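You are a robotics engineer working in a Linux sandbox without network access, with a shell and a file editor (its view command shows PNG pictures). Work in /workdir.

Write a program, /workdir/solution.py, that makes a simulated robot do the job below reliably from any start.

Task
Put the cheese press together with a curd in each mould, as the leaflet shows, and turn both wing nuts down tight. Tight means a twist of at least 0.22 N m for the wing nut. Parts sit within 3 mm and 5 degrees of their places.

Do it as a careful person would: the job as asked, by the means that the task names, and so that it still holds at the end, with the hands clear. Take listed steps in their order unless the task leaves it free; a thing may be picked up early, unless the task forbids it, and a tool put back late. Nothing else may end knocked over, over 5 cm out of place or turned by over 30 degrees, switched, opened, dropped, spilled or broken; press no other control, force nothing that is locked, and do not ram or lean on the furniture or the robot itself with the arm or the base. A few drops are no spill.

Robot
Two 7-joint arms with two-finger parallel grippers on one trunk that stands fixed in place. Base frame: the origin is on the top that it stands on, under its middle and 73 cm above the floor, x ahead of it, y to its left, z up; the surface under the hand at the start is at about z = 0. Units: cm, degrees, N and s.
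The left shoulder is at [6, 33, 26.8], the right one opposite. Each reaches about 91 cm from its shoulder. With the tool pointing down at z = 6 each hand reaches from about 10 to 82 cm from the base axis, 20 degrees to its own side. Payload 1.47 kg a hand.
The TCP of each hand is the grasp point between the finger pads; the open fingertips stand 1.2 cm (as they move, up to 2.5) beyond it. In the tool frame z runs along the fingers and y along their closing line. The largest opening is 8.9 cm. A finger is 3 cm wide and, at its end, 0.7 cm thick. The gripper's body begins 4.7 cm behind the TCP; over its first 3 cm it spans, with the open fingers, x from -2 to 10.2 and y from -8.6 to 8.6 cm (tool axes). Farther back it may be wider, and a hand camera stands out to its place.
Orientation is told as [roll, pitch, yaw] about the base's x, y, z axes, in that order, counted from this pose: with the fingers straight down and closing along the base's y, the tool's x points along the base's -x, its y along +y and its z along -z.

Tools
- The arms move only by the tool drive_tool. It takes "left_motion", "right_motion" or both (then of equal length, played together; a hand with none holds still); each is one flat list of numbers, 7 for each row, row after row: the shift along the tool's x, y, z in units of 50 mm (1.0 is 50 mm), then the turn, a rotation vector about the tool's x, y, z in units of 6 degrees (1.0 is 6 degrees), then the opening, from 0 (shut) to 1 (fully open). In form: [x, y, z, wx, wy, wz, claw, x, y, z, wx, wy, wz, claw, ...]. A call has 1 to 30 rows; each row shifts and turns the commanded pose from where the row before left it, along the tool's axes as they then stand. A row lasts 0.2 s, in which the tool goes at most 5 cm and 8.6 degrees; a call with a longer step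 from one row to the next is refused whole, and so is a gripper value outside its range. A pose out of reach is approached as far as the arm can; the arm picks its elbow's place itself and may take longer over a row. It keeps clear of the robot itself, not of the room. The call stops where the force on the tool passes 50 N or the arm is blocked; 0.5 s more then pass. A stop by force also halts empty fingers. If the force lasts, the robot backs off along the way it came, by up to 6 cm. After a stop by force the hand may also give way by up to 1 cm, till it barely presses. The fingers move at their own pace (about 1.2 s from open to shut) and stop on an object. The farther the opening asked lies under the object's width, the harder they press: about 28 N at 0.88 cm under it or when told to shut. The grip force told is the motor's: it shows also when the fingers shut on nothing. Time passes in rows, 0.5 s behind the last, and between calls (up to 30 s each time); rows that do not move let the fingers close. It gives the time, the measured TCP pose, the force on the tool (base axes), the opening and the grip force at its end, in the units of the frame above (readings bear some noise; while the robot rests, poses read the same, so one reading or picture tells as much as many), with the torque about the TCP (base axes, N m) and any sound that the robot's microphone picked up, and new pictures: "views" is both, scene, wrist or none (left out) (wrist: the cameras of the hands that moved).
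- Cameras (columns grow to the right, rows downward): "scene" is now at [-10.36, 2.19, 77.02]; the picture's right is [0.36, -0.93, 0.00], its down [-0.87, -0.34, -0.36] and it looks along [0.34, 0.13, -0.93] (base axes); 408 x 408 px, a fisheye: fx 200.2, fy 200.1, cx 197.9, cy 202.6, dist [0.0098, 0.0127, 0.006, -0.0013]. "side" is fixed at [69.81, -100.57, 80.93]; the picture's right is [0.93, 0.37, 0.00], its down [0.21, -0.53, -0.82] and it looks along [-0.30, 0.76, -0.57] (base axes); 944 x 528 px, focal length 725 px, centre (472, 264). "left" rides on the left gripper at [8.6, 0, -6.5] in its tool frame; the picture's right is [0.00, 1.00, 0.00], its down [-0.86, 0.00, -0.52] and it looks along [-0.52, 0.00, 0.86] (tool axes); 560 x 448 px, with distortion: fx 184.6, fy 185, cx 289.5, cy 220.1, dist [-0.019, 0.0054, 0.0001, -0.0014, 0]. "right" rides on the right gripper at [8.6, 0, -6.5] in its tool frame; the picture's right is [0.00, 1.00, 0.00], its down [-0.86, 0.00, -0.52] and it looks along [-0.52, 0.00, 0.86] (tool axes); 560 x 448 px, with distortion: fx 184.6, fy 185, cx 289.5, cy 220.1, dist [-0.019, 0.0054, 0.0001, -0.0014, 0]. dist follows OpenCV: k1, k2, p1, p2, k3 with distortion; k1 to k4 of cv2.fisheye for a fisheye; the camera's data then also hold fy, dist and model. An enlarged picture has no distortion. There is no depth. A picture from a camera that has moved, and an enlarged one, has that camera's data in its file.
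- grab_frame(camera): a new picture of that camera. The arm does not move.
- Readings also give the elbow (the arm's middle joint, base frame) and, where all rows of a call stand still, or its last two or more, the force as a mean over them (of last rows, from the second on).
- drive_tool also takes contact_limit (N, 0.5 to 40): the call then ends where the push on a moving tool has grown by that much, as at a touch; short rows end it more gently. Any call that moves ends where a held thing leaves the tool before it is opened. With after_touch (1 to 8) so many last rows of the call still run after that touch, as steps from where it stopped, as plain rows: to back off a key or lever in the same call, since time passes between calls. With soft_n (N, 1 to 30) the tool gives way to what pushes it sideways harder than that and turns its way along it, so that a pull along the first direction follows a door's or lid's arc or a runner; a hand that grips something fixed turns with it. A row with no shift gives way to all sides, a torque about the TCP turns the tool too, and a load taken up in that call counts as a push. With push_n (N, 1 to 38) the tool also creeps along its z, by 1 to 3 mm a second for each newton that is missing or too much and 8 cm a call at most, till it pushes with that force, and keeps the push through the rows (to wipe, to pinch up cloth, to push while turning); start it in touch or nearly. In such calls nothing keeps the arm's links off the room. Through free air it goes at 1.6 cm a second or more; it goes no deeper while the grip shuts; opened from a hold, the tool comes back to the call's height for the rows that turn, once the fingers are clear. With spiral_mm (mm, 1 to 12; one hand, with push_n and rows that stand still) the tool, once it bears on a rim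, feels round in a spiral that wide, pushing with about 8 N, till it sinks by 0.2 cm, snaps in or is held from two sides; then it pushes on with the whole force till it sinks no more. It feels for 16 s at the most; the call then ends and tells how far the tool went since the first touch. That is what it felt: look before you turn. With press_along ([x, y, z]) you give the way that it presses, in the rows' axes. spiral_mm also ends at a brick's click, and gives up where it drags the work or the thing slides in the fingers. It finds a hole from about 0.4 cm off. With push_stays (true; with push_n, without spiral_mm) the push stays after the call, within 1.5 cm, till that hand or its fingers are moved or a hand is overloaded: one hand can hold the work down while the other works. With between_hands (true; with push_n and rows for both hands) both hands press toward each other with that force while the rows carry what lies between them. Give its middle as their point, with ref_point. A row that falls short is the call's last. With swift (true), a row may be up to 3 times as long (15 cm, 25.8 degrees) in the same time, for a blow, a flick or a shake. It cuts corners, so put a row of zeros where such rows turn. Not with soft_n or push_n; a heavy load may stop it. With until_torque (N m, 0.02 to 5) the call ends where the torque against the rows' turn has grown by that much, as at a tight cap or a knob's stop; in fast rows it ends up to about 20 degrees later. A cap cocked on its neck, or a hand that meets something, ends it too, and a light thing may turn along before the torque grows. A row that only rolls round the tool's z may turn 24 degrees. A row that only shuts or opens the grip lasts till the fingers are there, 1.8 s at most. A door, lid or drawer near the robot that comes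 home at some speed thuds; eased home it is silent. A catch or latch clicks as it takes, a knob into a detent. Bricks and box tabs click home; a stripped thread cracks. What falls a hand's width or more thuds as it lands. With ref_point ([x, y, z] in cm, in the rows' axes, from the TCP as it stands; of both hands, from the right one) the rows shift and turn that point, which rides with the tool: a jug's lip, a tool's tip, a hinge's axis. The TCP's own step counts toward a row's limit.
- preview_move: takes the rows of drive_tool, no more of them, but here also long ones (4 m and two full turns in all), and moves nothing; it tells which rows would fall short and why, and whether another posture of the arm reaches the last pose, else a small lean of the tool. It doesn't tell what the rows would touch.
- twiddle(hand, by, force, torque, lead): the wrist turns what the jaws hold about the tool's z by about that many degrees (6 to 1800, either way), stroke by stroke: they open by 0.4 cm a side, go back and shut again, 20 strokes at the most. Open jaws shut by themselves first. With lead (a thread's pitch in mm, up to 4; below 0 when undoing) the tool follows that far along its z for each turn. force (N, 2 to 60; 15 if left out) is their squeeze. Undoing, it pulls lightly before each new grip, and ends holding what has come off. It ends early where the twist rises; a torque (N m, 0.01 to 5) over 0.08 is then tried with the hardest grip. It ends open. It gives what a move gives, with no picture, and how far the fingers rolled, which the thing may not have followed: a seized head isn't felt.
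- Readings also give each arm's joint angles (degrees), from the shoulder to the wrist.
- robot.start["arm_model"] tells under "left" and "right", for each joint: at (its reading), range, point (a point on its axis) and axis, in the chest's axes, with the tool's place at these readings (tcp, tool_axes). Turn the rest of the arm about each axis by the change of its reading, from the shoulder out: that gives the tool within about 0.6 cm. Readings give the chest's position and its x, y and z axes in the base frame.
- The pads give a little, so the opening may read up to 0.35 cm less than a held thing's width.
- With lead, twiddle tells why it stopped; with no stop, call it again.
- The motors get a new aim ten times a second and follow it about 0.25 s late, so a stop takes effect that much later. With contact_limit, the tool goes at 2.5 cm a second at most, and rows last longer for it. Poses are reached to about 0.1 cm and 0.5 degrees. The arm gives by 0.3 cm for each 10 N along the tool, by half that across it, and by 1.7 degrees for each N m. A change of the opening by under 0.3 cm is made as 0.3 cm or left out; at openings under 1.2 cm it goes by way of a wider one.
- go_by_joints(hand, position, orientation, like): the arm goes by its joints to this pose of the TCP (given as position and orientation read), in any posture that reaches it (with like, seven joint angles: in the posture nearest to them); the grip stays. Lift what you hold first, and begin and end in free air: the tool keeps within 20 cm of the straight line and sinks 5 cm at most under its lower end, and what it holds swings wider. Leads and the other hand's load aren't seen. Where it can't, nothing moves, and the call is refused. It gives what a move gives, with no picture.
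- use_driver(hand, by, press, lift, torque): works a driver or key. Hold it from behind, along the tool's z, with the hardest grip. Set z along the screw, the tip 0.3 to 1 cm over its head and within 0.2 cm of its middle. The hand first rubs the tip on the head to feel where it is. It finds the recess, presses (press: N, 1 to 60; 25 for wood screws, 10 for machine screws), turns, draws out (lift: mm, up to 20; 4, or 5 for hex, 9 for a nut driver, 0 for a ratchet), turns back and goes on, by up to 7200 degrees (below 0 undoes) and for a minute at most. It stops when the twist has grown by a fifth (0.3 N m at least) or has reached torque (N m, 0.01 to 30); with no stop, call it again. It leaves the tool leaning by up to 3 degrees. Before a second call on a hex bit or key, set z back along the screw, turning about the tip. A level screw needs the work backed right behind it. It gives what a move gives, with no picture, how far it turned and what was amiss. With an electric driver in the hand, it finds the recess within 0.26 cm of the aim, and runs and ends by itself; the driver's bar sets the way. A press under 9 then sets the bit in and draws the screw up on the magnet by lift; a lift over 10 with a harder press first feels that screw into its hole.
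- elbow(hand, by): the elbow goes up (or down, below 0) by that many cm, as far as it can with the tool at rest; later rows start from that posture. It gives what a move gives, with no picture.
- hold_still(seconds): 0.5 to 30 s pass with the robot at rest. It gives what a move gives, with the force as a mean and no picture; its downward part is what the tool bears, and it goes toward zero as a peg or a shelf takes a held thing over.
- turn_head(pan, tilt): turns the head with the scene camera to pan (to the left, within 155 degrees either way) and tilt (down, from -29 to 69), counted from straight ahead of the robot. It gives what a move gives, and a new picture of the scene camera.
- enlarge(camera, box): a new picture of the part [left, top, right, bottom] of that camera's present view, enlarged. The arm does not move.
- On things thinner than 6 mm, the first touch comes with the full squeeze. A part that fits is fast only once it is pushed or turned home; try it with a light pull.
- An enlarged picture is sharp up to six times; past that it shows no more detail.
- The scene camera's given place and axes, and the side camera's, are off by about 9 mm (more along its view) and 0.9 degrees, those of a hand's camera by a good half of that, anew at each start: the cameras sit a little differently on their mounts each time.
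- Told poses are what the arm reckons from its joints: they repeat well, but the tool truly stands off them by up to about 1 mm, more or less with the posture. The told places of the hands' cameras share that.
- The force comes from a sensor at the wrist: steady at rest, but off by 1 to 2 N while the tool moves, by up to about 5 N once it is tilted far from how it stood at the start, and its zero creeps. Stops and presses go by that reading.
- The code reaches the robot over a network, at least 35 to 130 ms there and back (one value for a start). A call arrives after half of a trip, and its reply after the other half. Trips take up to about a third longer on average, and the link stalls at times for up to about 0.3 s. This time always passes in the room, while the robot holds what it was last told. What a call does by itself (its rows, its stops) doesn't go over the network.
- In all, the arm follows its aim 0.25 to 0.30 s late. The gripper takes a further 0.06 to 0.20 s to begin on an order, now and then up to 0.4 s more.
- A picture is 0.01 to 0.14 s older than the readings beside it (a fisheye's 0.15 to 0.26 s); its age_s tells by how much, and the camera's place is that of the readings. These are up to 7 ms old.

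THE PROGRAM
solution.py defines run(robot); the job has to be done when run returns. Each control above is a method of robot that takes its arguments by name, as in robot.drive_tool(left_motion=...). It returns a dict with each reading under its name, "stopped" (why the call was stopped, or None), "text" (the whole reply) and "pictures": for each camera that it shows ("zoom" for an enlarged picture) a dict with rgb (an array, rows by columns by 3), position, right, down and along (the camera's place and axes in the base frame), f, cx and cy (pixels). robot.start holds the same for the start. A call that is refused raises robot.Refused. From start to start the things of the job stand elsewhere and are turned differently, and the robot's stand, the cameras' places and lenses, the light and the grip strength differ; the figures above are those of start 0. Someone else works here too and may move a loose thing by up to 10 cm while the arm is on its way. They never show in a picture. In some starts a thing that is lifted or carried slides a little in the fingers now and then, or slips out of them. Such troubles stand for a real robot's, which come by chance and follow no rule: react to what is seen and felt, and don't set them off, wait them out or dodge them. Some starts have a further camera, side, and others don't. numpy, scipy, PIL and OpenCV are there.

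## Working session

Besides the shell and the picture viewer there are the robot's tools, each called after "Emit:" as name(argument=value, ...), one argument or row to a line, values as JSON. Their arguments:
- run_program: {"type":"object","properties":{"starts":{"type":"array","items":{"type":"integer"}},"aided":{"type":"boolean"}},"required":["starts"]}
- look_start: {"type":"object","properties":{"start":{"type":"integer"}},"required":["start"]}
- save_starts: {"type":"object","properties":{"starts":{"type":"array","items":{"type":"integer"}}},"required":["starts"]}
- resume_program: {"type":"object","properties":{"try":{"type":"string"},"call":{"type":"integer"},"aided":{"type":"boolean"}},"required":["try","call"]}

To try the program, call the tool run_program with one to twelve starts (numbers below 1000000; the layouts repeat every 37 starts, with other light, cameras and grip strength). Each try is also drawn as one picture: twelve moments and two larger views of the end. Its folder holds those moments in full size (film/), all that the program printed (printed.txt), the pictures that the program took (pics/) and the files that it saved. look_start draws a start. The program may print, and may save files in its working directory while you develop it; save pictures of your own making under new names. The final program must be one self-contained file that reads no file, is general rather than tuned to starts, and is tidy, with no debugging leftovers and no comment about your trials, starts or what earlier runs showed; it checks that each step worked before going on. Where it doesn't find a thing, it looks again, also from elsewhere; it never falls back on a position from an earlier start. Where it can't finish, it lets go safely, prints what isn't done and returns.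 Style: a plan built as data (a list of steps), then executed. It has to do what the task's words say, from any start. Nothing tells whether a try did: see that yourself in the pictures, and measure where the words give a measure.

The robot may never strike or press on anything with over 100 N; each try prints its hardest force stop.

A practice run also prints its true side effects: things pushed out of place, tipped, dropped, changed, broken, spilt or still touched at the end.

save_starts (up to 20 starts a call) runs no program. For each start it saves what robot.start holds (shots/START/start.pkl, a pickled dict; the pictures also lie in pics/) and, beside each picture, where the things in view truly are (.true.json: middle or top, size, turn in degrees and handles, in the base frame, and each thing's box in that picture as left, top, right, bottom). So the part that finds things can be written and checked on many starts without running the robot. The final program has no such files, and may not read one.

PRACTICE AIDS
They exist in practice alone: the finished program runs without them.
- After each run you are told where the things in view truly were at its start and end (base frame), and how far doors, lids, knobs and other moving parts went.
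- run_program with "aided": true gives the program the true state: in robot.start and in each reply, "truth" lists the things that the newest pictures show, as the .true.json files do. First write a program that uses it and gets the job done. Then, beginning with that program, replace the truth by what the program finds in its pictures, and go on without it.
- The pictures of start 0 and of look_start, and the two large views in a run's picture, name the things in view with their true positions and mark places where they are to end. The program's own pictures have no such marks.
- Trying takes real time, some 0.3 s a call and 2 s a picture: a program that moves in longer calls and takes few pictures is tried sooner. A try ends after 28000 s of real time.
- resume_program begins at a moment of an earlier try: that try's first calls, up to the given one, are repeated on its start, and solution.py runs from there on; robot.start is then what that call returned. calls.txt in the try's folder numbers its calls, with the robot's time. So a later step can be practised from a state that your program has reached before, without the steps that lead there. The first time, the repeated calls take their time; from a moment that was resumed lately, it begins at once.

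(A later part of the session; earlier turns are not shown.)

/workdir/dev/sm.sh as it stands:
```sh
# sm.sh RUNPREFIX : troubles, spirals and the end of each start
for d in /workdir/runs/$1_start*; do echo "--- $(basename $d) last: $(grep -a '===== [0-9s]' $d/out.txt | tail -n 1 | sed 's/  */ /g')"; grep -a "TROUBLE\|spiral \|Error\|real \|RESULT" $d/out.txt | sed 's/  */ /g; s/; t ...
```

Emit:
run_program(
  starts=[37,38,39,40,44,45,47,56,57,67,68,71],
  aided=false,
)

```text
start 37: the program ran to its end; ended at 1666 s after 1256 calls; force stops 0; side effects: none; picture: runs/044_start37/film.png
truly, at the start (base frame, cm): blue whey pan middle [26.0, 34.5, 2.0], turned -90.0 degrees; mould holder middle [38.8, 34.5, 2.7], turned -90.0 degrees; cheese mould middle [15.6, -9.0, 3.3], turned 92.0 degrees; curd round middle [31.7, -17.9, 3.1], turned 167.0 degrees; wooden plunger middle [39.7, -20.2, 4.6], turned -93.0 degrees; cheese mould middle [24.3, -23.2, 4.3], turned -91.0 degrees; curd round middle [33.2, -26.5, 3.1], turned -90.0 degrees; wooden plunger middle [41.5, -26.5, 4.6], turned -90.0 degrees; cheese mould middle [20.6, -35.1, 4.3], turned -96.0 degrees; curd round middle [33.2, -35.0, 3.1], turned -90.0 degrees; wooden plunger middle [53.9, -33.9, 4.1], turned 77.0 degrees; pale guide bar middle [23.5, 4.0, 1.7], turned -90.0 degrees; dark press bar middle [48.6, -3.7, 1.9], turned 82.0 degrees; red spacer middle [50.4, 33.4, 5.0], turned -134.0 degrees; thick washer middle [48.0, 43.0, 2.1], turned -90.0 degrees; red spacer middle [48.0, 25.5, 5.0], turned -90.0 degrees
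truly, at the end (base frame, cm): blue whey pan middle [35.6, 4.1, 4.1], turned -90.0 degrees; mould holder middle [35.5, 3.9, 5.2], turned -90.0 degrees; cheese mould middle [35.6, -2.8, 6.7], turned 88.0 degrees; curd round middle [35.5, 3.6, 5.9], turned 168.0 degrees; wooden plunger middle [35.6, -2.7, 11.6], turned -83.0 degrees; cheese mould middle [35.5, 3.8, 6.7], turned -95.0 degrees; curd round middle [35.7, -3.0, 5.9], turned -99.0 degrees; wooden plunger middle [35.5, 3.9, 11.6], turned -88.0 degrees; cheese mould middle [35.7, 10.4, 6.7], turned -150.0 degrees; curd round middle [35.7, 10.3, 6.0], turned -85.0 degrees; wooden plunger middle [35.6, 10.5, 11.6], turned 75.0 degrees; pale guide bar middle [35.5, 4.0, 12.3], turned -90.0 degrees; dark press bar middle [35.6, 3.8, 16.1], turned 89.0 degrees; red spacer middle [35.6, 18.2, 7.6], turned -130.0 degrees; thick washer middle [35.6, 18.2, 17.3], turned -95.0 degrees; red spacer middle [35.4, -10.2, 7.6], turned -94.0 degrees
At the pan: the pan is not as it should be between the fingers
The wing nuts took 0.76 and 1.30 N m.
The press is put together and both wing nuts are tight.

start 38: the program ran to its end; ended at 1544 s after 1175 calls; force stops 0; side effects: none; picture: runs/044_start38/film.png
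truly, at the start (base frame, cm): blue whey pan middle [26.0, 34.5, 2.0], turned -90.0 degrees; mould holder middle [38.8, 34.5, 2.7], turned -90.0 degrees; cheese mould middle [24.5, -18.0, 4.3], turned -90.0 degrees; curd round middle [33.2, -18.0, 3.1], turned -90.0 degrees; wooden plunger middle [41.5, -18.0, 4.6], turned -90.0 degrees; cheese mould middle [15.3, -24.3, 3.3], turned -44.0 degrees; curd round middle [31.8, -26.4, 3.1], turned -157.0 degrees; wooden plunger middle [42.0, -24.8, 4.6], turned -87.0 degrees; cheese mould middle [20.0, -40.5, 3.9], turned -22.0 degrees; curd round middle [31.7, -37.0, 3.1], turned -86.0 degrees; wooden plunger middle [39.9, -41.0, 4.1], turned -61.0 degrees; pale guide bar middle [23.5, 4.0, 1.7], turned -90.0 degrees; dark press bar middle [47.5, 4.0, 1.9], turned -90.0 degrees; red spacer middle [49.9, 31.6, 5.0], turned 58.0 degrees; thick washer middle [48.0, 43.0, 2.1], turned -90.0 degrees; red spacer middle [50.3, 25.5, 5.0], turned -54.0 degrees
truly, at the end (base frame, cm): blue whey pan middle [35.6, 3.9, 4.1], turned -90.0 degrees; mould holder middle [35.6, 4.1, 5.2], turned -90.0 degrees; cheese mould middle [35.6, 4.2, 6.7], turned -87.0 degrees; curd round middle [35.7, 10.7, 5.9], turned -83.0 degrees; wooden plunger middle [35.6, 4.1, 11.6], turned -95.0 degrees; cheese mould middle [35.7, 10.7, 6.7], turned -149.0 degrees; curd round middle [35.5, -2.5, 5.9], turned -155.0 degrees; wooden plunger middle [35.7, -2.7, 11.6], turned -92.0 degrees; cheese mould middle [35.6, -2.6, 6.7], turned -12.0 degrees; curd round middle [35.5, 4.3, 5.9], turned -85.0 degrees; wooden plunger middle [35.7, 10.7, 11.6], turned -64.0 degrees; pale guide bar middle [35.6, 4.1, 12.3], turned -90.0 degrees; dark press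 bar middle [35.6, 3.9, 16.1], turned -90.0 degrees; red spacer middle [35.6, 18.2, 7.6], turned 58.0 degrees; thick washer middle [35.6, -10.1, 17.2], turned -98.0 degrees; red spacer middle [35.5, -10.2, 7.6], turned -52.0 degrees
The wing nuts took 1.30 and 1.25 N m.
The press is put together and both wing nuts are tight.

start 39: the program ran to its end; ended at 1554 s after 1118 calls; force stops 0; side effects: none; picture: runs/044_start39/film.png
truly, at the start (base frame, cm): blue whey pan middle [26.0, 34.5, 2.0], turned -90.0 degrees; mould holder middle [38.8, 34.5, 2.7], turned -90.0 degrees; cheese mould middle [21.4, -17.9, 4.3], turned -46.0 degrees; curd round middle [31.3, -17.9, 3.1], turned 8.0 degrees; wooden plunger middle [42.8, -25.3, 4.6], turned -5.0 degrees; cheese mould middle [24.5, -26.5, 4.3], turned -90.0 degrees; curd round middle [33.5, -24.6, 3.1], turned -102.0 degrees; wooden plunger middle [49.8, -25.4, 4.6], turned -164.0 degrees; cheese mould middle [24.5, -35.0, 4.3], turned -90.0 degrees; curd round middle [33.2, -35.0, 3.1], turned -90.0 degrees; wooden plunger middle [41.5, -35.0, 4.6], turned -90.0 degrees; pale guide bar middle [17.3, 5.0, 0.7], turned -92.0 degrees; dark press bar middle [47.5, 4.0, 1.9], turned -90.0 degrees; red spacer middle [48.0, 31.0, 5.0], turned -90.0 degrees; thick washer middle [48.0, 43.0, 2.1], turned -90.0 degrees; red spacer middle [48.0, 25.5, 5.0], turned -90.0 degrees
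truly, at the end (base frame, cm): blue whey pan middle [35.6, 4.0, 4.1], turned -91.0 degrees; mould holder middle [35.5, 4.2, 5.2], turned -90.0 degrees; cheese mould middle [35.6, 4.2, 6.7], turned -49.0 degrees; curd round middle [35.6, 10.9, 6.0], turned 24.0 degrees; wooden plunger middle [35.6, 4.1, 11.7], turned -8.0 degrees; cheese mould middle [35.5, -2.6, 6.7], turned -87.0 degrees; curd round middle [35.6, -2.5, 6.0], turned -100.0 degrees; wooden plunger middle [35.5, 10.9, 11.7], turned -163.0 degrees; cheese mould middle [35.5, 11.0, 6.7], turned -81.0 degrees; curd round middle [35.7, 4.0, 6.0], turned -81.0 degrees; wooden plunger middle [35.5, -2.6, 11.7], turned -96.0 degrees; pale guide bar middle [35.5, 4.0, 12.3], turned -90.0 degrees; dark press bar middle [35.6, 3.9, 16.2], turned -91.0 degrees; red spacer middle [35.6, 18.2, 7.6], turned -52.0 degrees; thick washer middle [35.5, -10.2, 17.3], turned -83.0 degrees; red spacer middle [35.4, -10.2, 7.6], turned -96.0 degrees
The wing nuts took 0.78 and 1.22 N m.
The press is put together and both wing nuts are tight.

start 40: the program ran to its end; ended at 1667 s after 1180 calls; force stops 0; side effects: none; picture: runs/044_start40/film.png
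truly, at the start (base frame, cm): blue whey pan middle [24.5, 37.9, 2.0], turned -81.0 degrees; mould holder middle [38.8, 34.5, 2.7], turned -90.0 degrees; cheese mould middle [17.1, -17.0, 3.3], turned -101.0 degrees; curd round middle [33.2, -18.0, 3.1], turned -90.0 degrees; wooden plunger middle [41.5, -18.0, 4.6], turned -90.0 degrees; cheese mould middle [17.0, -26.5, 3.7], turned 30.0 degrees; curd round middle [32.5, -28.4, 3.1], turned -68.0 degrees; wooden plunger middle [41.5, -26.5, 4.6], turned -90.0 degrees; cheese mould middle [29.7, -38.9, 4.3], turned -156.0 degrees; curd round middle [49.6, -38.2, 3.1], turned 108.0 degrees; wooden plunger middle [41.5, -35.0, 4.6], turned -90.0 degrees; pale guide bar middle [20.3, 6.9, 1.7], turned 71.0 degrees; dark press bar middle [47.5, 4.0, 1.9], turned -90.0 degrees; red spacer middle [48.0, 31.0, 5.0], turned -90.0 degrees; thick washer middle [48.0, 43.0, 2.1], turned -90.0 degrees; red spacer middle [48.0, 25.5, 5.0], turned -90.0 degrees
truly, at the end (base frame, cm): blue whey pan middle [35.7, 4.1, 4.1], turned 90.0 degrees; mould holder middle [35.7, 4.1, 5.2], turned -90.0 degrees; cheese mould middle [35.8, -2.6, 6.7], turned -105.0 degrees; curd round middle [35.7, -2.4, 5.9], turned -91.0 degrees; wooden plunger middle [35.7, 10.8, 11.6], turned -85.0 degrees; cheese mould middle [35.8, 10.8, 6.7], turned -48.0 degrees; curd round middle [35.6, 4.4, 5.9], turned -74.0 degrees; wooden plunger middle [35.7, 4.0, 11.6], turned -87.0 degrees; cheese mould middle [35.7, 4.2, 6.7], turned -147.0 degrees; curd round middle [36.0, 10.6, 5.9], turned 104.0 degrees; wooden plunger middle [35.8, -2.6, 11.6], turned -84.0 degrees; pale guide bar middle [35.7, 4.1, 12.3], turned 90.0 degrees; dark press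 bar middle [35.7, 3.9, 16.1], turned -90.0 degrees; red spacer middle [35.6, -10.2, 7.6], turned -98.0 degrees; thick washer middle [35.7, -10.2, 17.2], turned -83.0 degrees; red spacer middle [35.5, 18.2, 7.6], turned -83.0 degrees
At the mould holder: the fingers missed the mould holder
The wing nuts took 1.23 and 1.22 N m.
The press is put together and both wing nuts are tight.

start 44: the program ran to its end; ended at 1607 s after 1199 calls; force stops 0; side effects: none; picture: runs/044_start44/film.png
truly, at the start (base frame, cm): blue whey pan middle [26.0, 14.5, 2.0], turned -90.0 degrees; mould holder middle [38.8, 14.5, 2.7], turned -90.0 degrees; cheese mould middle [22.1, -37.5, 4.3], turned 163.0 degrees; curd round middle [38.1, -37.9, 3.1], turned -164.0 degrees; wooden plunger middle [41.3, -46.7, 4.6], turned -24.0 degrees; cheese mould middle [15.2, -46.6, 3.3], turned -54.0 degrees; curd round middle [33.2, -46.5, 3.1], turned -90.0 degrees; wooden plunger middle [49.9, -48.3, 4.6], turned -42.0 degrees; cheese mould middle [20.8, -57.8, 4.3], turned -88.0 degrees; curd round middle [33.4, -58.9, 3.1], turned 127.0 degrees; wooden plunger middle [41.5, -55.0, 4.6], turned -90.0 degrees; pale guide bar middle [23.5, -16.0, 1.7], turned -90.0 degrees; dark press bar middle [47.5, -16.0, 1.9], turned -90.0 degrees; red spacer middle [47.0, 9.3, 5.0], turned 34.0 degrees; thick washer middle [48.0, 23.0, 2.1], turned -90.0 degrees; red spacer middle [46.0, 5.1, 5.0], turned -153.0 degrees
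truly, at the end (base frame, cm): blue whey pan middle [35.6, -16.0, 4.1], turned -90.0 degrees; mould holder middle [35.6, -16.2, 5.2], turned -90.0 degrees; cheese mould middle [35.6, -22.8, 6.7], turned -110.0 degrees; curd round middle [35.6, -9.6, 6.0], turned -164.0 degrees; wooden plunger middle [35.6, -16.0, 11.6], turned -19.0 degrees; cheese mould middle [35.5, -9.4, 6.7], turned -79.0 degrees; curd round middle [35.8, -16.4, 6.0], turned -84.0 degrees; wooden plunger middle [35.5, -9.3, 11.7], turned -40.0 degrees; cheese mould middle [35.7, -16.1, 6.7], turned -85.0 degrees; curd round middle [35.7, -23.0, 5.9], turned 134.0 degrees; pale guide bar middle [35.5, -16.1, 12.3], turned -90.0 degrees; dark press bar middle [35.6, -16.0, 16.1], turned -90.0 degrees; red spacer middle [35.5, -1.8, 7.6], turned 32.0 degrees; thick washer middle [35.5, -1.8, 17.3], turned -97.0 degrees; red spacer middle [35.5, -30.2, 7.6], turned -140.0 degrees; thick washer middle [35.6, -30.2, 17.2], turned -98.0 degrees
The wing nuts took 1.10 and 1.04 N m.
The press is put together and both wing nuts are tight.

start 45: the program ran to its end; ended at 1627 s after 1187 calls; force stops 0; side effects: none; picture: runs/044_start45/film.png
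truly, at the start (base frame, cm): blue whey pan middle [26.0, 34.5, 2.0], turned -90.0 degrees; mould holder middle [38.8, 34.5, 2.7], turned -90.0 degrees; cheese mould middle [15.7, -6.6, 3.3], turned 76.0 degrees; curd round middle [33.2, -18.0, 3.1], turned -90.0 degrees; wooden plunger middle [41.5, -18.0, 4.6], turned -90.0 degrees; cheese mould middle [20.8, -27.1, 4.3], turned -98.0 degrees; curd round middle [32.7, -25.1, 3.1], turned -135.0 degrees; wooden plunger middle [41.5, -26.5, 4.6], turned -90.0 degrees; cheese mould middle [18.1, -35.0, 3.9], turned -88.0 degrees; curd round middle [27.9, -36.5, 3.1], turned 113.0 degrees; wooden plunger middle [44.6, -40.6, 4.2], turned -10.0 degrees; pale guide bar middle [23.5, 4.0, 1.7], turned -90.0 degrees; dark press bar middle [47.5, 4.0, 1.9], turned -90.0 degrees; red spacer middle [47.7, 51.8, 0.9], turned 14.0 degrees; thick washer middle [48.0, 43.0, 2.1], turned -90.0 degrees; red spacer middle [48.0, 25.5, 5.0], turned -90.0 degrees
truly, at the end (base frame, cm): blue whey pan middle [35.5, 4.1, 4.1], turned -90.0 degrees; mould holder middle [35.5, 4.0, 5.2], turned -89.0 degrees; cheese mould middle [35.6, 3.9, 6.7], turned 75.0 degrees; curd round middle [35.6, -3.0, 5.9], turned -91.0 degrees; wooden plunger middle [35.5, 3.9, 11.6], turned -97.0 degrees; cheese mould middle [35.6, -2.8, 6.7], turned -47.0 degrees; curd round middle [35.7, 3.8, 5.9], turned -132.0 degrees; wooden plunger middle [35.6, -2.7, 11.6], turned -81.0 degrees; cheese mould middle [35.5, 10.7, 6.7], turned -148.0 degrees; curd round middle [35.3, 10.9, 5.9], turned 122.0 degrees; wooden plunger middle [35.6, 10.7, 11.6], turned -13.0 degrees; pale guide bar middle [35.6, 4.0, 12.3], turned -90.0 degrees; dark press bar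 middle [35.6, 4.1, 16.1], turned -90.0 degrees; red spacer middle [35.6, -10.2, 7.6], turned 37.0 degrees; thick washer middle [35.6, -10.2, 17.2], turned -84.0 degrees; red spacer middle [35.5, 18.2, 7.6], turned -72.0 degrees
At spacer 2: the spacer has shifted
The wing nuts took 1.33 and 1.28 N m.
The press is put together and both wing nuts are tight.

start 47: the program ran to its end; ended at 2140 s after 1485 calls; force stops 0; side effects: none; picture: runs/044_start47/film.png
truly, at the start (base frame, cm): blue whey pan middle [26.0, 29.5, 2.0], turned -90.0 degrees; mould holder middle [38.8, 29.5, 2.7], turned -90.0 degrees; cheese mould middle [24.5, -23.0, 4.3], turned -90.0 degrees; curd round middle [33.2, -23.0, 3.1], turned -90.0 degrees; wooden plunger middle [41.5, -23.0, 4.6], turned -90.0 degrees; cheese mould middle [24.5, -31.5, 4.3], turned -90.0 degrees; curd round middle [36.2, -31.9, 3.1], turned -104.0 degrees; wooden plunger middle [48.8, -22.1, 4.6], turned -144.0 degrees; cheese mould middle [25.4, -43.2, 4.3], turned -74.0 degrees; curd round middle [33.2, -40.0, 3.1], turned -90.0 degrees; wooden plunger middle [41.5, -40.0, 4.6], turned -90.0 degrees; pale guide bar middle [21.0, -1.8, 1.7], turned -75.0 degrees; dark press bar middle [47.5, -1.0, 1.9], turned -90.0 degrees; red spacer middle [45.9, 28.1, 5.0], turned -111.0 degrees; thick washer middle [48.0, 38.0, 2.1], turned -90.0 degrees; red spacer middle [48.0, 20.5, 5.0], turned -90.0 degrees
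truly, at the end (base frame, cm): blue whey pan middle [35.7, -0.9, 4.1], turned 90.0 degrees; mould holder middle [35.5, -1.0, 5.2], turned -90.0 degrees; cheese mould middle [35.7, -7.7, 6.7], turned -56.0 degrees; curd round middle [35.7, 5.9, 6.0], turned -84.0 degrees; wooden plunger middle [35.6, -1.0, 11.6], turned -87.0 degrees; cheese mould middle [35.6, 5.8, 6.7], turned -92.0 degrees; curd round middle [35.8, -7.5, 5.9], turned -105.0 degrees; wooden plunger middle [35.7, 5.8, 11.6], turned -138.0 degrees; cheese mould middle [35.6, -1.1, 6.7], turned -66.0 degrees; curd round middle [35.6, -1.3, 5.9], turned -91.0 degrees; wooden plunger middle [35.6, -7.7, 11.6], turned -92.0 degrees; pale guide bar middle [35.6, -1.0, 12.3], turned -90.0 degrees; dark press bar middle [35.7, -1.0, 16.1], turned -90.0 degrees; red spacer middle [35.6, -15.2, 7.6], turned -102.0 degrees; thick washer middle [35.7, 13.3, 17.3], turned -89.0 degrees; red spacer middle [35.6, 13.1, 7.6], turned -94.0 degrees
At mould 2: the fingers missed the mould
At washer 1: no washer is to be seen
At washer 1: the washer is no longer where it was
At washer 2: the washer is no longer where it was
The wing nuts took 0.84 and 1.25 N m.
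The press is put together and both wing nuts are tight.

start 56: the program ran to its end; ended at 1635 s after 1213 calls; force stops 0; side effects: none; picture: runs/044_start56/film.png
truly, at the start (base frame, cm): blue whey pan middle [26.0, 34.5, 2.0], turned -90.0 degrees; mould holder middle [38.8, 34.5, 2.7], turned -90.0 degrees; cheese mould middle [24.5, -18.0, 4.3], turned -90.0 degrees; curd round middle [34.5, -20.2, 3.1], turned -171.0 degrees; wooden plunger middle [41.5, -18.0, 4.6], turned -90.0 degrees; cheese mould middle [24.5, -26.5, 4.3], turned -90.0 degrees; curd round middle [34.6, -28.3, 3.1], turned 14.0 degrees; wooden plunger middle [41.3, -28.9, 4.6], turned -178.0 degrees; cheese mould middle [25.4, -38.2, 4.3], turned -84.0 degrees; curd round middle [33.2, -35.0, 3.1], turned -90.0 degrees; wooden plunger middle [44.9, -37.7, 4.6], turned 109.0 degrees; pale guide bar middle [16.5, -0.7, 0.7], turned -91.0 degrees; dark press bar middle [48.3, 2.0, 1.9], turned -99.0 degrees; red spacer middle [48.0, 31.0, 5.0], turned -90.0 degrees; thick washer middle [48.0, 43.0, 2.1], turned -90.0 degrees; red spacer middle [50.0, 23.8, 5.0], turned 107.0 degrees
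truly, at the end (base frame, cm): blue whey pan middle [35.6, 4.2, 4.1], turned -90.0 degrees; mould holder middle [35.7, 4.1, 5.2], turned -89.0 degrees; cheese mould middle [35.7, 4.1, 6.7], turned -99.0 degrees; curd round middle [35.4, 11.0, 5.9], turned -160.0 degrees; wooden plunger middle [35.6, -2.7, 11.6], turned -84.0 degrees; cheese mould middle [35.6, 10.9, 6.7], turned -90.0 degrees; curd round middle [35.8, 4.1, 5.9], turned 8.0 degrees; wooden plunger middle [35.6, 10.8, 11.6], turned -171.0 degrees; cheese mould middle [35.7, -2.6, 6.7], turned -75.0 degrees; curd round middle [35.9, -2.6, 5.9], turned -91.0 degrees; wooden plunger middle [35.6, 4.0, 11.6], turned 108.0 degrees; pale guide bar middle [35.6, 4.1, 12.3], turned -90.0 degrees; dark press bar middle [35.6, 4.0, 16.1], turned -90.0 degrees; red spacer middle [35.5, 18.3, 7.6], turned -72.0 degrees; thick washer middle [35.6, -10.2, 17.2], turned -82.0 degrees; red spacer middle [35.5, -10.1, 7.6], turned 118.0 degrees
The wing nuts took 0.78 and 1.27 N m.
The press is put together and both wing nuts are tight.

start 57: the program ran to its end; ended at 1770 s after 1268 calls; force stops 0; side effects: none; picture: runs/044_start57/film.png
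truly, at the start (base frame, cm): blue whey pan middle [21.0, 39.5, 2.0], turned -90.0 degrees; mould holder middle [33.8, 39.5, 2.7], turned -90.0 degrees; cheese mould middle [12.1, 0.1, 3.3], turned -3.0 degrees; curd round middle [28.2, -13.0, 3.1], turned -90.0 degrees; wooden plunger middle [36.5, -13.0, 4.6], turned -90.0 degrees; cheese mould middle [8.8, -20.1, 3.3], turned 126.0 degrees; curd round middle [29.0, -23.4, 3.1], turned -163.0 degrees; wooden plunger middle [36.5, -21.5, 4.6], turned -90.0 degrees; cheese mould middle [20.5, -35.4, 4.0], turned 67.0 degrees; curd round middle [46.9, -13.6, 3.1], turned -111.0 degrees; wooden plunger middle [36.6, -33.9, 4.6], turned 170.0 degrees; pale guide bar middle [18.5, 9.0, 1.7], turned -90.0 degrees; dark press bar middle [42.5, 9.0, 1.9], turned -90.0 degrees; red spacer middle [41.6, 37.6, 5.0], turned 152.0 degrees; thick washer middle [43.0, 48.0, 2.1], turned -90.0 degrees; red spacer middle [43.0, 30.5, 5.0], turned -90.0 degrees
truly, at the end (base frame, cm): blue whey pan middle [30.6, 8.9, 4.1], turned -90.0 degrees; mould holder middle [30.6, 9.0, 5.2], turned -90.0 degrees; cheese mould middle [30.5, 9.0, 6.7], turned 3.0 degrees; curd round middle [30.5, 9.2, 5.9], turned -90.0 degrees; wooden plunger middle [30.7, 2.4, 11.6], turned -97.0 degrees; cheese mould middle [30.7, 15.7, 6.7], turned -3.0 degrees; curd round middle [30.9, 2.2, 5.9], turned -162.0 degrees; wooden plunger middle [30.6, 9.1, 11.6], turned -92.0 degrees; cheese mould middle [30.7, 2.2, 6.7], turned 83.0 degrees; curd round middle [30.9, 15.6, 6.0], turned -119.0 degrees; wooden plunger middle [30.7, 15.8, 11.6], turned 163.0 degrees; pale guide bar middle [30.6, 9.0, 12.3], turned -90.0 degrees; dark press bar middle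 [30.6, 8.9, 16.1], turned -90.0 degrees; red spacer middle [30.6, 23.3, 7.6], turned 151.0 degrees; thick washer middle [30.6, -5.2, 17.2], turned -98.0 degrees; red spacer middle [30.5, -5.2, 7.6], turned -91.0 degrees
At plunger 1: the fingers missed the plunger
At washer 2: no washer is to be seen
The wing nuts took 0.78 and 1.14 N m.
The press is put together and both wing nuts are tight.

start 67: the program ran to its end; ended at 1736 s after 1200 calls; force stops 0; side effects: none; picture: runs/044_start67/film.png
truly, at the start (base frame, cm): blue whey pan middle [26.0, 24.5, 2.0], turned -90.0 degrees; mould holder middle [38.8, 24.5, 2.7], turned -90.0 degrees; cheese mould middle [21.9, -24.3, 4.3], turned 23.0 degrees; curd round middle [33.2, -28.0, 3.1], turned -90.0 degrees; wooden plunger middle [41.5, -28.0, 4.6], turned -90.0 degrees; cheese mould middle [21.6, -36.8, 4.3], turned -18.0 degrees; curd round middle [33.2, -36.5, 3.1], turned -90.0 degrees; wooden plunger middle [42.4, -38.9, 4.6], turned -178.0 degrees; cheese mould middle [24.5, -45.0, 4.3], turned -90.0 degrees; curd round middle [37.3, -46.8, 3.1], turned 152.0 degrees; wooden plunger middle [54.0, -47.8, 4.1], turned 114.0 degrees; pale guide bar middle [15.6, 3.2, 0.7], turned 95.0 degrees; dark press bar middle [47.5, -6.0, 1.9], turned -90.0 degrees; red spacer middle [47.9, 42.1, 1.1], turned -171.0 degrees; thick washer middle [48.0, 33.0, 2.1], turned -90.0 degrees; red spacer middle [49.4, 15.5, 5.0], turned -126.0 degrees
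truly, at the end (base frame, cm): blue whey pan middle [35.5, -6.0, 4.1], turned 90.0 degrees; mould holder middle [35.5, -6.0, 5.2], turned -90.0 degrees; cheese mould middle [35.5, -12.7, 6.7], turned 17.0 degrees; curd round middle [35.6, -12.8, 5.9], turned -88.0 degrees; wooden plunger middle [35.4, -12.7, 11.6], turned -95.0 degrees; cheese mould middle [35.6, 0.6, 6.7], turned -25.0 degrees; curd round middle [35.8, 0.4, 5.9], turned -85.0 degrees; wooden plunger middle [35.6, -6.0, 11.6], turned -175.0 degrees; cheese mould middle [35.5, -5.9, 6.7], turned -91.0 degrees; curd round middle [35.4, -5.7, 5.9], turned 154.0 degrees; wooden plunger middle [35.6, 0.6, 11.6], turned 114.0 degrees; pale guide bar middle [35.5, -6.1, 12.3], turned 90.0 degrees; dark press bar middle [35.5, -6.2, 16.1], turned -90.0 degrees; red spacer middle [35.4, -20.3, 7.6], turned -169.0 degrees; thick washer middle [35.5, 8.2, 17.3], turned -87.0 degrees; red spacer middle [35.6, 8.1, 7.6], turned -115.0 degrees
At the mould holder: the mould holder is no longer where it was
The wing nuts took 0.77 and 1.08 N m.
The press is put together and both wing nuts are tight.

start 68: the program ran to its end; ended at 1613 s after 1197 calls; force stops 0; side effects: none; picture: runs/044_start68/film.png
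truly, at the start (base frame, cm): blue whey pan middle [26.0, 14.5, 2.0], turned -90.0 degrees; mould holder middle [38.8, 14.5, 2.7], turned -90.0 degrees; cheese mould middle [21.4, -36.9, 4.3], turned -46.0 degrees; curd round middle [33.2, -38.0, 3.1], turned -90.0 degrees; wooden plunger middle [41.5, -38.0, 4.6], turned -90.0 degrees; cheese mould middle [14.9, -46.8, 3.3], turned 142.0 degrees; curd round middle [35.4, -45.9, 3.1], turned -169.0 degrees; wooden plunger middle [42.7, -45.2, 4.6], turned 158.0 degrees; cheese mould middle [22.0, -56.2, 4.3], turned 78.0 degrees; curd round middle [33.2, -55.0, 3.1], turned -90.0 degrees; wooden plunger middle [53.6, -46.8, 4.2], turned 108.0 degrees; pale guide bar middle [14.3, -12.4, 0.7], turned 98.0 degrees; dark press bar middle [47.5, -16.0, 1.9], turned -90.0 degrees; red spacer middle [48.0, 11.0, 5.0], turned -90.0 degrees; thick washer middle [48.0, 23.0, 2.1], turned -90.0 degrees; red spacer middle [48.0, 5.5, 5.0], turned -90.0 degrees
truly, at the end (base frame, cm): blue whey pan middle [35.5, -15.9, 4.1], turned -90.0 degrees; mould holder middle [35.4, -15.9, 5.2], turned 90.0 degrees; cheese mould middle [35.6, -9.2, 6.7], turned -48.0 degrees; curd round middle [35.3, -15.5, 6.0], turned -93.0 degrees; wooden plunger middle [35.5, -15.8, 11.6], turned -90.0 degrees; cheese mould middle [35.4, -22.7, 6.7], turned -115.0 degrees; curd round middle [35.7, -9.2, 6.0], turned -166.0 degrees; wooden plunger middle [35.6, -9.2, 11.7], turned 161.0 degrees; cheese mould middle [35.4, -15.7, 6.7], turned 78.0 degrees; curd round middle [35.2, -22.9, 5.9], turned -87.0 degrees; wooden plunger middle [35.4, -22.6, 11.6], turned 79.0 degrees; pale guide bar middle [35.5, -15.9, 12.3], turned 90.0 degrees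; dark press bar middle [35.5, -15.8, 16.1], turned -90.0 degrees; red spacer middle [35.4, -1.7, 7.6], turned -95.0 degrees; thick washer middle [35.5, -1.8, 17.3], turned -88.0 degrees; red spacer middle [35.4, -30.2, 7.6], turned -83.0 degrees
At plunger 3: the right hand has no free way
The wing nuts took 1.29 and 1.32 N m.
The press is put together and both wing nuts are tight.

start 71: the program ran to its end; ended at 4657 s after 3243 calls; force stops 0; side effects: wj nut1 on the floor; picture: runs/044_start71/film.png
truly, at the start (base frame, cm): blue whey pan middle [26.0, 34.5, 2.0], turned -90.0 degrees; mould holder middle [38.8, 34.5, 2.7], turned -90.0 degrees; cheese mould middle [15.6, -9.0, 3.3], turned -17.0 degrees; curd round middle [34.2, -17.0, 3.1], turned 7.0 degrees; wooden plunger middle [42.7, -17.9, 4.6], turned 74.0 degrees; cheese mould middle [24.5, -26.5, 4.3], turned -90.0 degrees; curd round middle [33.2, -26.5, 3.1], turned -90.0 degrees; wooden plunger middle [41.5, -26.5, 4.6], turned -90.0 degrees; cheese mould middle [20.5, -37.5, 4.3], turned 109.0 degrees; curd round middle [33.2, -35.0, 3.1], turned -90.0 degrees; wooden plunger middle [40.3, -34.4, 4.6], turned 38.0 degrees; pale guide bar middle [23.5, 4.0, 1.7], turned -90.0 degrees; dark press bar middle [47.5, 4.0, 1.9], turned -90.0 degrees; red spacer middle [48.0, 31.0, 5.0], turned -90.0 degrees; thick washer middle [48.0, 43.0, 2.1], turned -90.0 degrees; red spacer middle [48.0, 25.5, 5.0], turned -90.0 degrees
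truly, at the end (base frame, cm): blue whey pan middle [35.6, 4.0, 4.1], turned -90.0 degrees; mould holder middle [35.6, 4.0, 5.2], turned -90.0 degrees; cheese mould middle [35.6, -2.5, 6.7], turned -15.0 degrees; curd round middle [35.5, 10.7, 6.0], turned 14.0 degrees; wooden plunger middle [35.6, -2.7, 11.7], turned 76.0 degrees; cheese mould middle [35.6, 4.0, 6.7], turned -97.0 degrees; curd round middle [35.6, -2.4, 6.0], turned -88.0 degrees; wooden plunger middle [35.5, 4.0, 11.7], turned -89.0 degrees; cheese mould middle [35.6, 10.7, 6.7], turned 61.0 degrees; curd round middle [35.8, 4.0, 6.0], turned -86.0 degrees; wooden plunger middle [35.5, 10.7, 11.7], turned 44.0 degrees; pale guide bar middle [35.6, 4.0, 12.3], turned -90.0 degrees; dark press bar middle [35.6, 4.0, 16.2], turned -90.0 degrees; red spacer middle [35.5, 18.2, 7.6], turned -83.0 degrees; thick washer middle [35.5, -10.2, 17.3], turned -87.0 degrees; red spacer middle [35.6, -10.2, 7.6], turned -100.0 degrees
At wing nut 1: the fingers missed the wing nut
At wing nut 2: no wing nut is to be seen
At wing nut 2: the wing nut is no longer where it was
At wing nut 2: no wing nut is to be seen
At wing nut 2: no wing nut is to be seen
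At wing nut 2: no wing nut is to be seen
At wing nut 2: no wing nut is to be seen
At wing nut 2: the wing nut is no longer where it was
At wing nut 2: the wing nut is no longer where it was
At wing nut 2: no wing nut is to be seen
At wing nut 2: no wing nut is to be seen
At wing nut 2: no wing nut is to be seen
At wing nut 2: no wing nut is to be seen
At wing nut 2: the wing nut is no longer where it was
At wing nut 2: the wing nut is no longer where it was
Not done: wing nut 2, running down wing nut 2, running down wing nut 1, tightening the wing nuts.
```

```bash
cd /workdir; bash dev/sm.sh 044 150; grep -a "fingers\|level" runs/044_start*/out.txt | grep -v TROUBLE | sed 's/  */ /g; s/runs.044_//; s/.out.txt//' | cut -c1-130
```

```text
--- 044_start37 last: 1661.9 #1254 ===== 22
 167.3 #109 T the pan is not as it should be between the fingers 
1665.7 #1256 RESULT [] real 2727.23
--- 044_start38 last: 1537.4 #1173 ===== 22
1543.8 #1175 RESULT [] real 2536.47
--- 044_start39 last: 1547.8 #1116 ===== 22
 784.4 #545 spiral [ 0.01 -0.03 -2.48] sank
1554.1 #1118 RESULT [] real 2641.71
--- 044_start40 last: 1660.9 #1178 ===== 22
 221.0 #132 T the fingers missed the mould holder 
1667.3 #1180 RESULT [] real 2690.15
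--- 044_start44 last: 1599.7 #1197 ===== 22
1606.5 #1199 RESULT [] real 2733.11
--- 044_start45 last: 1620.3 #1185 ===== 22
 616.9 #428 T the spacer has shifted 
 809.1 #564 spiral [ 0. 0.05 -2.41] sank
1626.8 #1187 RESULT [] real 2710.89
--- 044_start47 last: 2135.6 #1483 ===== 22
 302.3 #185 T the fingers missed the mould 
 797.5 #531 T no washer is to be seen 
 831.4 #557 T the washer is no longer where it was 
2139.8 #1485 RESULT [] real 3127.61
--- 044_start56 last: 1628.8 #1211 ===== 22
1635.3 #1213 RESULT [] real 2670.42
--- 044_start57 last: 1766.0 #1266 ===== 22
 490.5 #328 T the fingers missed the plunger 
 813.1 #565 T no washer is to be seen 
1769.7 #1268 RESULT [] real 2820.27
--- 044_start67 last: 1730.1 #1198 ===== 22
 209.1 #125 T the mould holder is no longer where it was 
1736.4 #1200 RESULT [] real 2713.62
--- 044_start68 last: 1606.4 #1195 ===== 22
 531.4 #363 T the right hand has no free way 
1613.0 #1197 RESULT [] real 2656.73
--- 044_start71 last:  871.8 #617 ===== 18
 674.3 #470 spiral [-0.14 0.18 -4.54] None
 813.4 #573 T the fingers missed the wing nut 
1203.9 #839 T no wing nut is to be seen 
1433.5 #995 T the wing nut is no longer where it was 
1719.2 #1194 T no wing nut is to be seen 
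2867.2 #2002 T the wing nut is no longer where it was 
3458.2 #2410 T no wing nut is to be seen 
4499.3 #3133 T the wing nut is no longer where it was 
4657.0 #3243 RESULT ['wing nut 2'] real 4649.38
start37: 2.9 #4 fingers [-0.74 0.26 0.36 -0.07 0.11 0.05] 0.97 117
start37: 5.6 #7 fingers [ 0.39 -0.08 -0.97 0.38 0.22 -0.15] 0.99 119
start37: 106.2 #89 level left [35.43 3.91 1.04] [-0.26 -0.42 -0.71]
start37: 106.2 #89 level right [35.35 4.1 0.9 ] [ 0.01 -0.17 1.04]
start38: 3.1 #4 fingers [-0.06 -0.12 -0.89 -0.1 0.13 0.17] 0.98 119
start38: 5.8 #7 fingers [-0.2 -0.35 0.05 -0.08 0.21 0.05] 0.99 117
start38: 106.7 #89 level left [35.41 3.99 1.14] [ 0.04 -0.46 0.7 ]
start38: 106.7 #89 level right [35.38 4.08 1.04] [ 0.34 -0.14 -0.15]
start39: 2.7 #4 fingers [-0.38 -0.01 -0.38 0.12 0.17 -0. ] 0.99 118
start39: 6.3 #8 fingers [-0.62 0.66 0.12 -0.23 0.19 0.1 ] 0.99 117
start39: 111.3 #90 level left [35.57 4.17 1.08] [-0.05 -0.53 0.13]
start39: 111.3 #90 level right [35.61 3.97 0.93] [-0.6 -0.51 -0.4 ]
start40: 3.1 #4 fingers [ 0.04 -0.04 -1.07 0.41 0.25 -0.33] 0.96 119
start40: 5.9 #7 fingers [-0.39 -0. -0.09 -0.17 0.22 0.03] 0.99 117
start40: 114.8 #89 level left [35.53 4.18 1.09] [ 0.05 -0.51 0.93]
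start40: 114.8 #89 level right [35.56 4. 0.95] [ 0.04 -0.36 -0.14]
start44: 3.1 #4 fingers [ 0.35 0.12 -0.25 0.16 0.2 -0.19] 0.99 118
start44: 6.7 #8 fingers [-0.04 0.1 -1.26 -0.01 0.22 -0.06] 0.99 119
start44: 98.8 #83 level left [ 35.6 -16. 1.08] [-0.09 0.18 0.39]
start44: 98.8 #83 level right [ 35.52 -16.15 1.03] [-0.06 -0.74 1.09]
start45: 3.0 #4 fingers [-0.21 0.39 -0.2 0.15 0.26 -0.15] 0.99 117
start45: 6.8 #8 fingers [-0.18 -0.35 -0.22 -0.41 0.18 0.3 ] 0.99 118
start45: 110.4 #90 level left [35.36 3.96 1.06] [-0.35 -0.37 0.1 ]
start45: 110.4 #90 level right [35.51 4.08 0.98] [ 0.37 -0.36 0.14]
start47: 3.2 #4 fingers [-0.34 -0.37 0.06 -0.43 0.15 0.15] 0.99 117
start47: 6.0 #7 fingers [-0.07 0.47 -0.01 -0.21 0.29 0.08] 0.98 117
start47: 117.1 #89 level left [35.5 -0.86 1.06] [ 0.48 -0.26 -0.23]
start47: 117.1 #89 level right [35.61 -0.93 0.99] [-0.43 -0.18 0.02]
start56: 2.9 #4 fingers [-0.92 -0.06 -0.8 0.39 0.24 -0.32] 0.98 118
start56: 6.6 #8 fingers [ 0.31 -0.09 -0.62 -0.07 0.29 0.02] 0.99 118
start56: 108.0 #90 level left [35.51 3.97 1.06] [ 0.08 -1.26 0.24]
start56: 108.0 #90 level right [35.45 4.07 1.02] [ 0.11 -0.07 0.69]
start57: 2.8 #4 fingers [ 0.09 -0.05 -0.46 -0.34 0.24 0.41] 0.98 118
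start57: 5.5 #7 fingers [-0.5 -0.33 0.25 0.24 0.24 -0.08] 1.00 117
start57: 109.2 #89 level left [30.34 8.99 1.08] [-0.05 -0.18 0.45]
start57: 109.2 #89 level right [30.58 9.07 0.96] [ 0.26 -0.33 -0.46]
start67: 3.1 #4 fingers [-0.01 0.1 -0.2 -0.33 0.24 0.13] 0.99 117
start67: 6.0 #7 fingers [-0.48 0.41 1.06 0.23 0.21 -0.21] 0.98 115
start67: 119.2 #89 level left [35.37 -5.92 1.06] [-0.02 -0.1 0.16]
start67: 119.2 #89 level right [35.55 -5.85 0.99] [-0.41 0.08 -1.14]
start68: 2.7 #4 fingers [-0.63 -0.5 0.64 0.09 0.19 0. ] 0.98 116
start68: 6.3 #8 fingers [-0.4 0.25 -0.73 0.05 0.21 -0.15] 1.00 118
start68: 113.0 #90 level left [ 35.5 -16.19 1.06] [ 0.43 -0.26 -0.86]
start68: 113.0 #90 level right [ 35.43 -15.94 0.9 ] [-0.2 -0.7 0.4]
start71: 3.5 #4 fingers [ 0.1 0.17 0.36 -0.23 0.21 0.14] 0.99 116
start71: 7.3 #8 fingers [-0.61 0.54 0.38 -0.46 0.19 0.16] 0.99 117
start71: 113.8 #90 level left [35.75 4.03 0.97] [-0.14 0.27 -0.26]
start71: 113.8 #90 level right [35.53 3.91 0.98] [-0.42 -0.36 -0.63]
```

```bash
cd /workdir; cat dev/lg.sh; grep -an "wing nut\|TROUBLE\|=====" runs/044_start71/out.txt | sed 's/  */ /g' | cut -c1-330 | awk 'NR<=6 || /=====/ {print; next} {print}' | head -90
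```

```text
# lg.sh run [from-tag] : the log, short
grep -v "  detect\| things \|  stop stopped in row.*changed" /workdir/runs/$1/out.txt | sed -n "/${2:-.}/,\$p" | sed 's/  */ /g' | cut -c1-${3:-190}
16: 113.8 #90 seat wing nut 1 0.22 0.25 527
17: 113.8 #90 seat wing nut 2 0.27 0.30 521
27: 113.8 #90 detect wing nut (0.84 n603 [ 49 -22 1] 1) (0.83 n602 [ 49 -22 1] 1) (0.83 n602 [ 49 -22 1] 2) (0.83 n604 [ 49 -22 1] 1)
28: 113.8 #90 detect wing nut (0.80 n471 [ 48 -40 2] 131) (0.47 n387 [ 48 -40 1] 55) (0.45 n385 [ 48 -40 1] 55) (0.45 n406 [ 49 -40 1] 59)
30: 113.8 #90 things [('pan', [26.3, 34.6, 2.0], 0), ('mould holder', [39.1, 34.6, 2.7], 0), ('guide bar', [23.7, 4.0, 1.7], 0), ('press bar', [47.5, 3.9, 1.9], 0), ('mould', [24.5, -26.6, 4.2], 0), ('mould', [15.6, -9.1, 3.2], 0), ('mould', [20.5, -37.6, 4.3], 0), ('curd', [33.2, -26.6, 3.1], 0), ('curd', [34.2, -17.1, 3.1], 0)
31: 113.8 #90 ===== 00
43: 189.7 #120 ===== 01
57: 225.1 #146 ===== 02
71: 267.1 #174 ===== 03
85: 296.7 #199 ===== 04
98: 333.5 #225 ===== 05
111: 377.7 #255 ===== 06
122: 415.6 #282 ===== 07
134: 453.5 #310 ===== 08
148: 487.1 #336 ===== 09
162: 519.5 #362 ===== 10
176: 553.5 #388 ===== 11
187: 600.6 #419 ===== 12
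198: 639.6 #447 ===== 13
213: 681.8 #476 ===== 14
224: 716.2 #503 ===== 15
235: 747.9 #530 ===== 16
246: 783.0 #557 ===== 17
247: 789.1 #560 grasp right wing nut 1.52 [ 44.18 14.28 3.82 -0. -0. -14.33] [ 59.19 59.91 21.17 0. -0. -59.88] [0. 0. 2.82] 6.40 0.00
249: 802.6 #568 refit wing nut [-0.01 0.08 0.01 -0. 0. 0. ] 0.91 0.98 103
251: 813.4 #573 TROUBLE the fingers missed the wing nut 
252: 813.4 #573 ===== t573
253: 833.8 #590 recheck wing nut False 0.13 0.04 382
255: 833.8 #590 seat wing nut 1 0.00 0.50 0
256: 833.8 #590 seat wing nut 2 0.29 0.33 192
257: 833.8 #590 detect wing nut (0.81 n370 [ 43 -21 1] 1) (0.81 n370 [ 43 -21 1] 1) (0.81 n371 [ 43 -21 1] 0) (0.47 n353 [ 43 -21 1] 22)
258: 833.8 #590 things [('wing nut', [48.4, -40.4, 0.8], 131), ('wing nut', [42.9, -21.0, 2.1], 0)]
259: 833.8 #591 grasp right wing nut 1.44 [ 38.83 18.07 3.82 -0. -0. -19.78] [ 59.04 59.98 21.17 0. -0. -59.92] [0. 0. 2.82] 6.40 0.00
261: 846.0 #599 refit wing nut [-0.02 0.05 0.01 0. -0. 0.26] 0.92 0.97 103
268: 871.8 #617 judge wing nut [-0.01 -0.01 0. -0. -0. 0.07] 0.90 0.99 101
269: 871.8 #617 judge wing nut [-0. -0.06 0.1 -0.15 -0.12 -0.01] 0.92 0.99 101
270: 871.8 #617 ===== 18
271: 905.6 #633 seat wing nut 2 0.00 0.50 0
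272: 905.6 #633 detect wing nut (0.84 n364 [ 48 -40 1] 122) (0.45 n369 [ 48 -40 0] 62) (0.43 n360 [ 48 -40 1] 35) (0.41 n376 [ 48 -41 0] 43)
273: 905.6 #633 things [('wing nut', [48.4, -40.5, 0.8], 122)]
275: 940.2 #657 seat wing nut 2 0.00 0.50 0
276: 940.2 #657 detect wing nut (0.20 n173 [ 36 -40 -1] 17) (0.18 n317 [ 43 -40 1] 42) (0.17 n339 [ 41 -40 1] 34) (0.16 n318 [ 42 -40 2] 160)
277: 940.2 #657 detect wing nut (0.23 n145 [ 38 -40 1] 48) (0.21 n164 [ 36 -39 -2] 13) (0.17 n179 [ 37 -40 3] 153) (0.17 n202 [ 36 -40 1] 69)
278: 940.2 #657 detect wing nut (0.17 n326 [ 47 -40 1] 57) (0.16 n200 [ 38 -41 3] 142) (0.13 n360 [ 51 -40 1] 49) (0.13 n381 [ 48 -39 2] 180)
279: 940.2 #657 detect wing nut (0.32 n53 [ 67 -47 18] 25) (0.29 n76 [ 70 -49 17] 44) (0.27 n52 [ 26 -41 3] 114) (0.17 n189 [ 39 -41 4] 107)
285:1042.2 #736 recheck wing nut True 0.75 0.99 214
286:1042.2 #736 seat wing nut 2 0.33 0.37 381
287:1042.2 #736 detect wing nut (0.45 n118 [16 52 9] 11) (0.38 n139 [16 54 9] 99) (0.37 n128 [15 56 8] 8) (0.35 n137 [15 54 10] 157)
288:1042.2 #736 detect wing nut (0.41 n123 [13 60 8] 146) (0.36 n121 [14 58 9] 172) (0.35 n110 [17 50 11] 79) (0.35 n122 [14 59 7] 45)
289:1042.2 #736 detect wing nut (0.37 n162 [16 53 10] 131) (0.33 n129 [17 52 10] 158) (0.32 n141 [17 51 10] 97) (0.29 n122 [16 49 11] 125)
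290:1042.2 #736 detect wing nut (0.43 n95 [13 64 5] 23) (0.36 n122 [13 62 6] 69) (0.34 n98 [13 63 6] 151) (0.33 n108 [13 64 5] 15)
292:1067.5 #752 seat wing nut 2 0.00 0.50 0
293:1067.5 #752 detect wing nut (0.22 n186 [ 42 -39 -1] 20) (0.19 n156 [ 42 -40 0] 66) (0.17 n193 [ 50 -38 -1] 25) (0.16 n153 [ 43 -40 1] 55)
294:1067.5 #752 detect wing nut (0.19 n233 [ 47 -40 0] 28) (0.18 n224 [ 48 -40 2] 149) (0.18 n223 [ 48 -39 0] 37) (0.14 n206 [ 49 -40 1] 85)
295:1067.5 #752 detect wing nut (0.20 n157 [ 50 -40 1] 83) (0.20 n176 [ 51 -40 1] 57) (0.18 n204 [ 51 -40 1] 51) (0.16 n164 [ 50 -41 2] 79)
296:1067.5 #752 detect wing nut (0.38 n43 [ 58 -70 22] 91) (0.26 n66 [ 54 -69 22] 59) (0.17 n158 [ 42 -39 2] 111) (0.16 n248 [ 43 -42 4] 127)
298:1092.6 #769 seat wing nut 2 0.00 0.50 0
299:1092.6 #769 detect wing nut (0.20 n289 [ 23 -40 0] 46) (0.18 n290 [ 24 -40 1] 112) (0.18 n318 [ 25 -40 0] 74) (0.17 n289 [ 23 -39 0] 34)
300:1092.6 #769 detect wing nut (0.47 n74 [ 28 -71 12] 93) (0.40 n67 [ 26 -67 18] 3) (0.24 n76 [ 0 -38 2] 152) (0.23 n162 [ 7 -41 0] 16)
301:1092.6 #769 detect wing nut (0.46 n79 [ 35 -71 11] 38) (0.44 n51 [ 26 -67 18] 21) (0.42 n57 [ 26 -67 18] 85) (0.36 n80 [ 32 -70 13] 168)
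302:1092.6 #769 detect wing nut (0.50 n54 [ 25 -66 19] 88) (0.37 n61 [ 26 -67 18] 51) (0.36 n84 [ 27 -67 19] 91) (0.34 n91 [ 27 -67 17] 21)
304:1121.2 #786 seat wing nut 2 0.00 0.50 0
305:1121.2 #786 detect wing nut (0.28 n158 [ 19 -13 0] 57) (0.27 n189 [ 20 -18 -1] 12) (0.25 n237 [ 19 -21 1] 41) (0.24 n163 [ 21 -13 -1] 23)
306:1121.2 #786 detect wing nut (0.27 n189 [ 20 -18 -1] 11) (0.25 n159 [ 20 -16 2] 158) (0.21 n256 [ 19 -23 1] 53) (0.18 n241 [ 19 -22 1] 59)
307:1121.2 #786 detect wing nut (0.25 n164 [ 20 -15 -1] 43) (0.23 n160 [ 20 -16 2] 155) (0.22 n176 [ 19 -18 0] 32) (0.19 n169 [20 -9 1] 145)
308:1121.2 #786 detect wing nut (0.24 n165 [19 -8 1] 134) (0.22 n161 [20 -9 0] 44) (0.22 n172 [21 -4 -1] 20) (0.21 n166 [20 -7 1] 158)
310:1156.4 #806 seat wing nut 2 0.00 0.50 0
311:1156.4 #806 detect wing nut (0.12 n186 [ 7 18 23] 23) (0.12 n139 [ 6 19 25] 94) (0.10 n185 [ 6 18 22] 71) (0.10 n229 [ 6 18 21] 38)
312:1156.4 #806 detect wing nut (0.16 n174 [ 1 14 24] 104) (0.16 n184 [ 2 15 22] 65) (0.14 n176 [ 1 14 24] 60) (0.14 n176 [ 2 15 25] 102)
313:1156.4 #806 detect wing nut (0.16 n159 [ 2 16 21] 72) (0.15 n272 [20 -1 -1] 19) (0.12 n143 [ 1 11 24] 98) (0.10 n168 [ 0 12 22] 28)
314:1156.4 #806 detect wing nut (0.14 n261 [20 -1 -1] 14) (0.13 n174 [ 2 17 20] 40) (0.12 n155 [19 -4 1] 84) (0.12 n160 [ 2 16 22] 69)
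316:1178.8 #822 seat wing nut 2 0.00 0.50 0
317:1178.8 #822 detect wing nut (0.32 n186 [47 68 9] 145) (0.31 n160 [47 67 7] 81) (0.30 n206 [47 69 5] 67) (0.30 n213 [46 68 7] 139)
318:1178.8 #822 detect wing nut (0.34 n138 [45 67 8] 95) (0.33 n131 [47 67 9] 76) (0.32 n161 [47 67 8] 84) (0.30 n130 [46 68 8] 93)
319:1178.8 #822 detect wing nut (0.23 n161 [44 69 6] 98) (0.20 n195 [30 56 1] 87) (0.19 n170 [44 68 7] 127) (0.18 n182 [45 69 5] 13)
320:1178.8 #822 detect wing nut (0.22 n161 [33 50 8] 84) (0.21 n224 [31 56 2] 157) (0.19 n170 [30 56 1] 98) (0.15 n269 [42 48 1] 128)
322:1203.9 #839 seat wing nut 2 0.00 0.50 0
323:1203.9 #839 detect wing nut (0.19 n399 [33 47 0] 19) (0.18 n333 [21 62 0] 83) (0.18 n343 [36 48 -1] 19) (0.16 n335 [35 48 0] 52)
324:1203.9 #839 detect wing nut (0.21 n352 [20 62 1] 70) (0.20 n320 [30 63 3] 84) (0.19 n333 [21 62 0] 81) (0.17 n312 [27 72 2] 87)
325:1203.9 #839 detect wing nut (0.20 n309 [29 63 3] 102) (0.19 n333 [21 62 0] 80) (0.18 n340 [30 63 3] 62) (0.16 n321 [29 62 2] 68)
326:1203.9 #839 detect wing nut (0.16 n363 [21 63 1] 63) (0.15 n320 [28 72 1] 71) (0.15 n334 [28 72 1] 60) (0.15 n322 [28 71 1] 60)
328:1203.9 #839 ===== r839
329:1203.9 #839 TROUBLE no wing nut is to be seen 
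330:1203.9 #839 ===== t839
334:1235.0 #859 seat wing nut 2 0.30 0.35 352
335:1235.0 #859 detect wing nut (0.29 n96 [ 13 -23 11] 112) (0.18 n141 [13 -2 5] 149) (0.18 n137 [14 -2 3] 58) (0.18 n166 [14 -1 4] 80)
336:1235.0 #859 detect wing nut (0.31 n102 [ 17 -13 17] 21) (0.28 n95 [ 12 -22 11] 112) (0.28 n251 [ 35 -19 23] 75) (0.23 n231 [ 35 -17 23] 81)
337:1235.0 #859 detect wing nut (0.37 n69 [ 13 -21 10] 36) (0.33 n81 [ 14 -23 11] 73) (0.28 n84 [ 14 -22 11] 118) (0.24 n125 [ 27 -19 22] 96)
338:1235.0 #859 detect wing nut (0.33 n83 [ 15 -21 12] 81) (0.30 n100 [ 14 -18 12] 152) (0.24 n111 [ 17 -14 18] 60) (0.22 n88 [ 14 -18 11] 114)
344:1337.2 #937 recheck wing nut True 0.75 0.99 243
```

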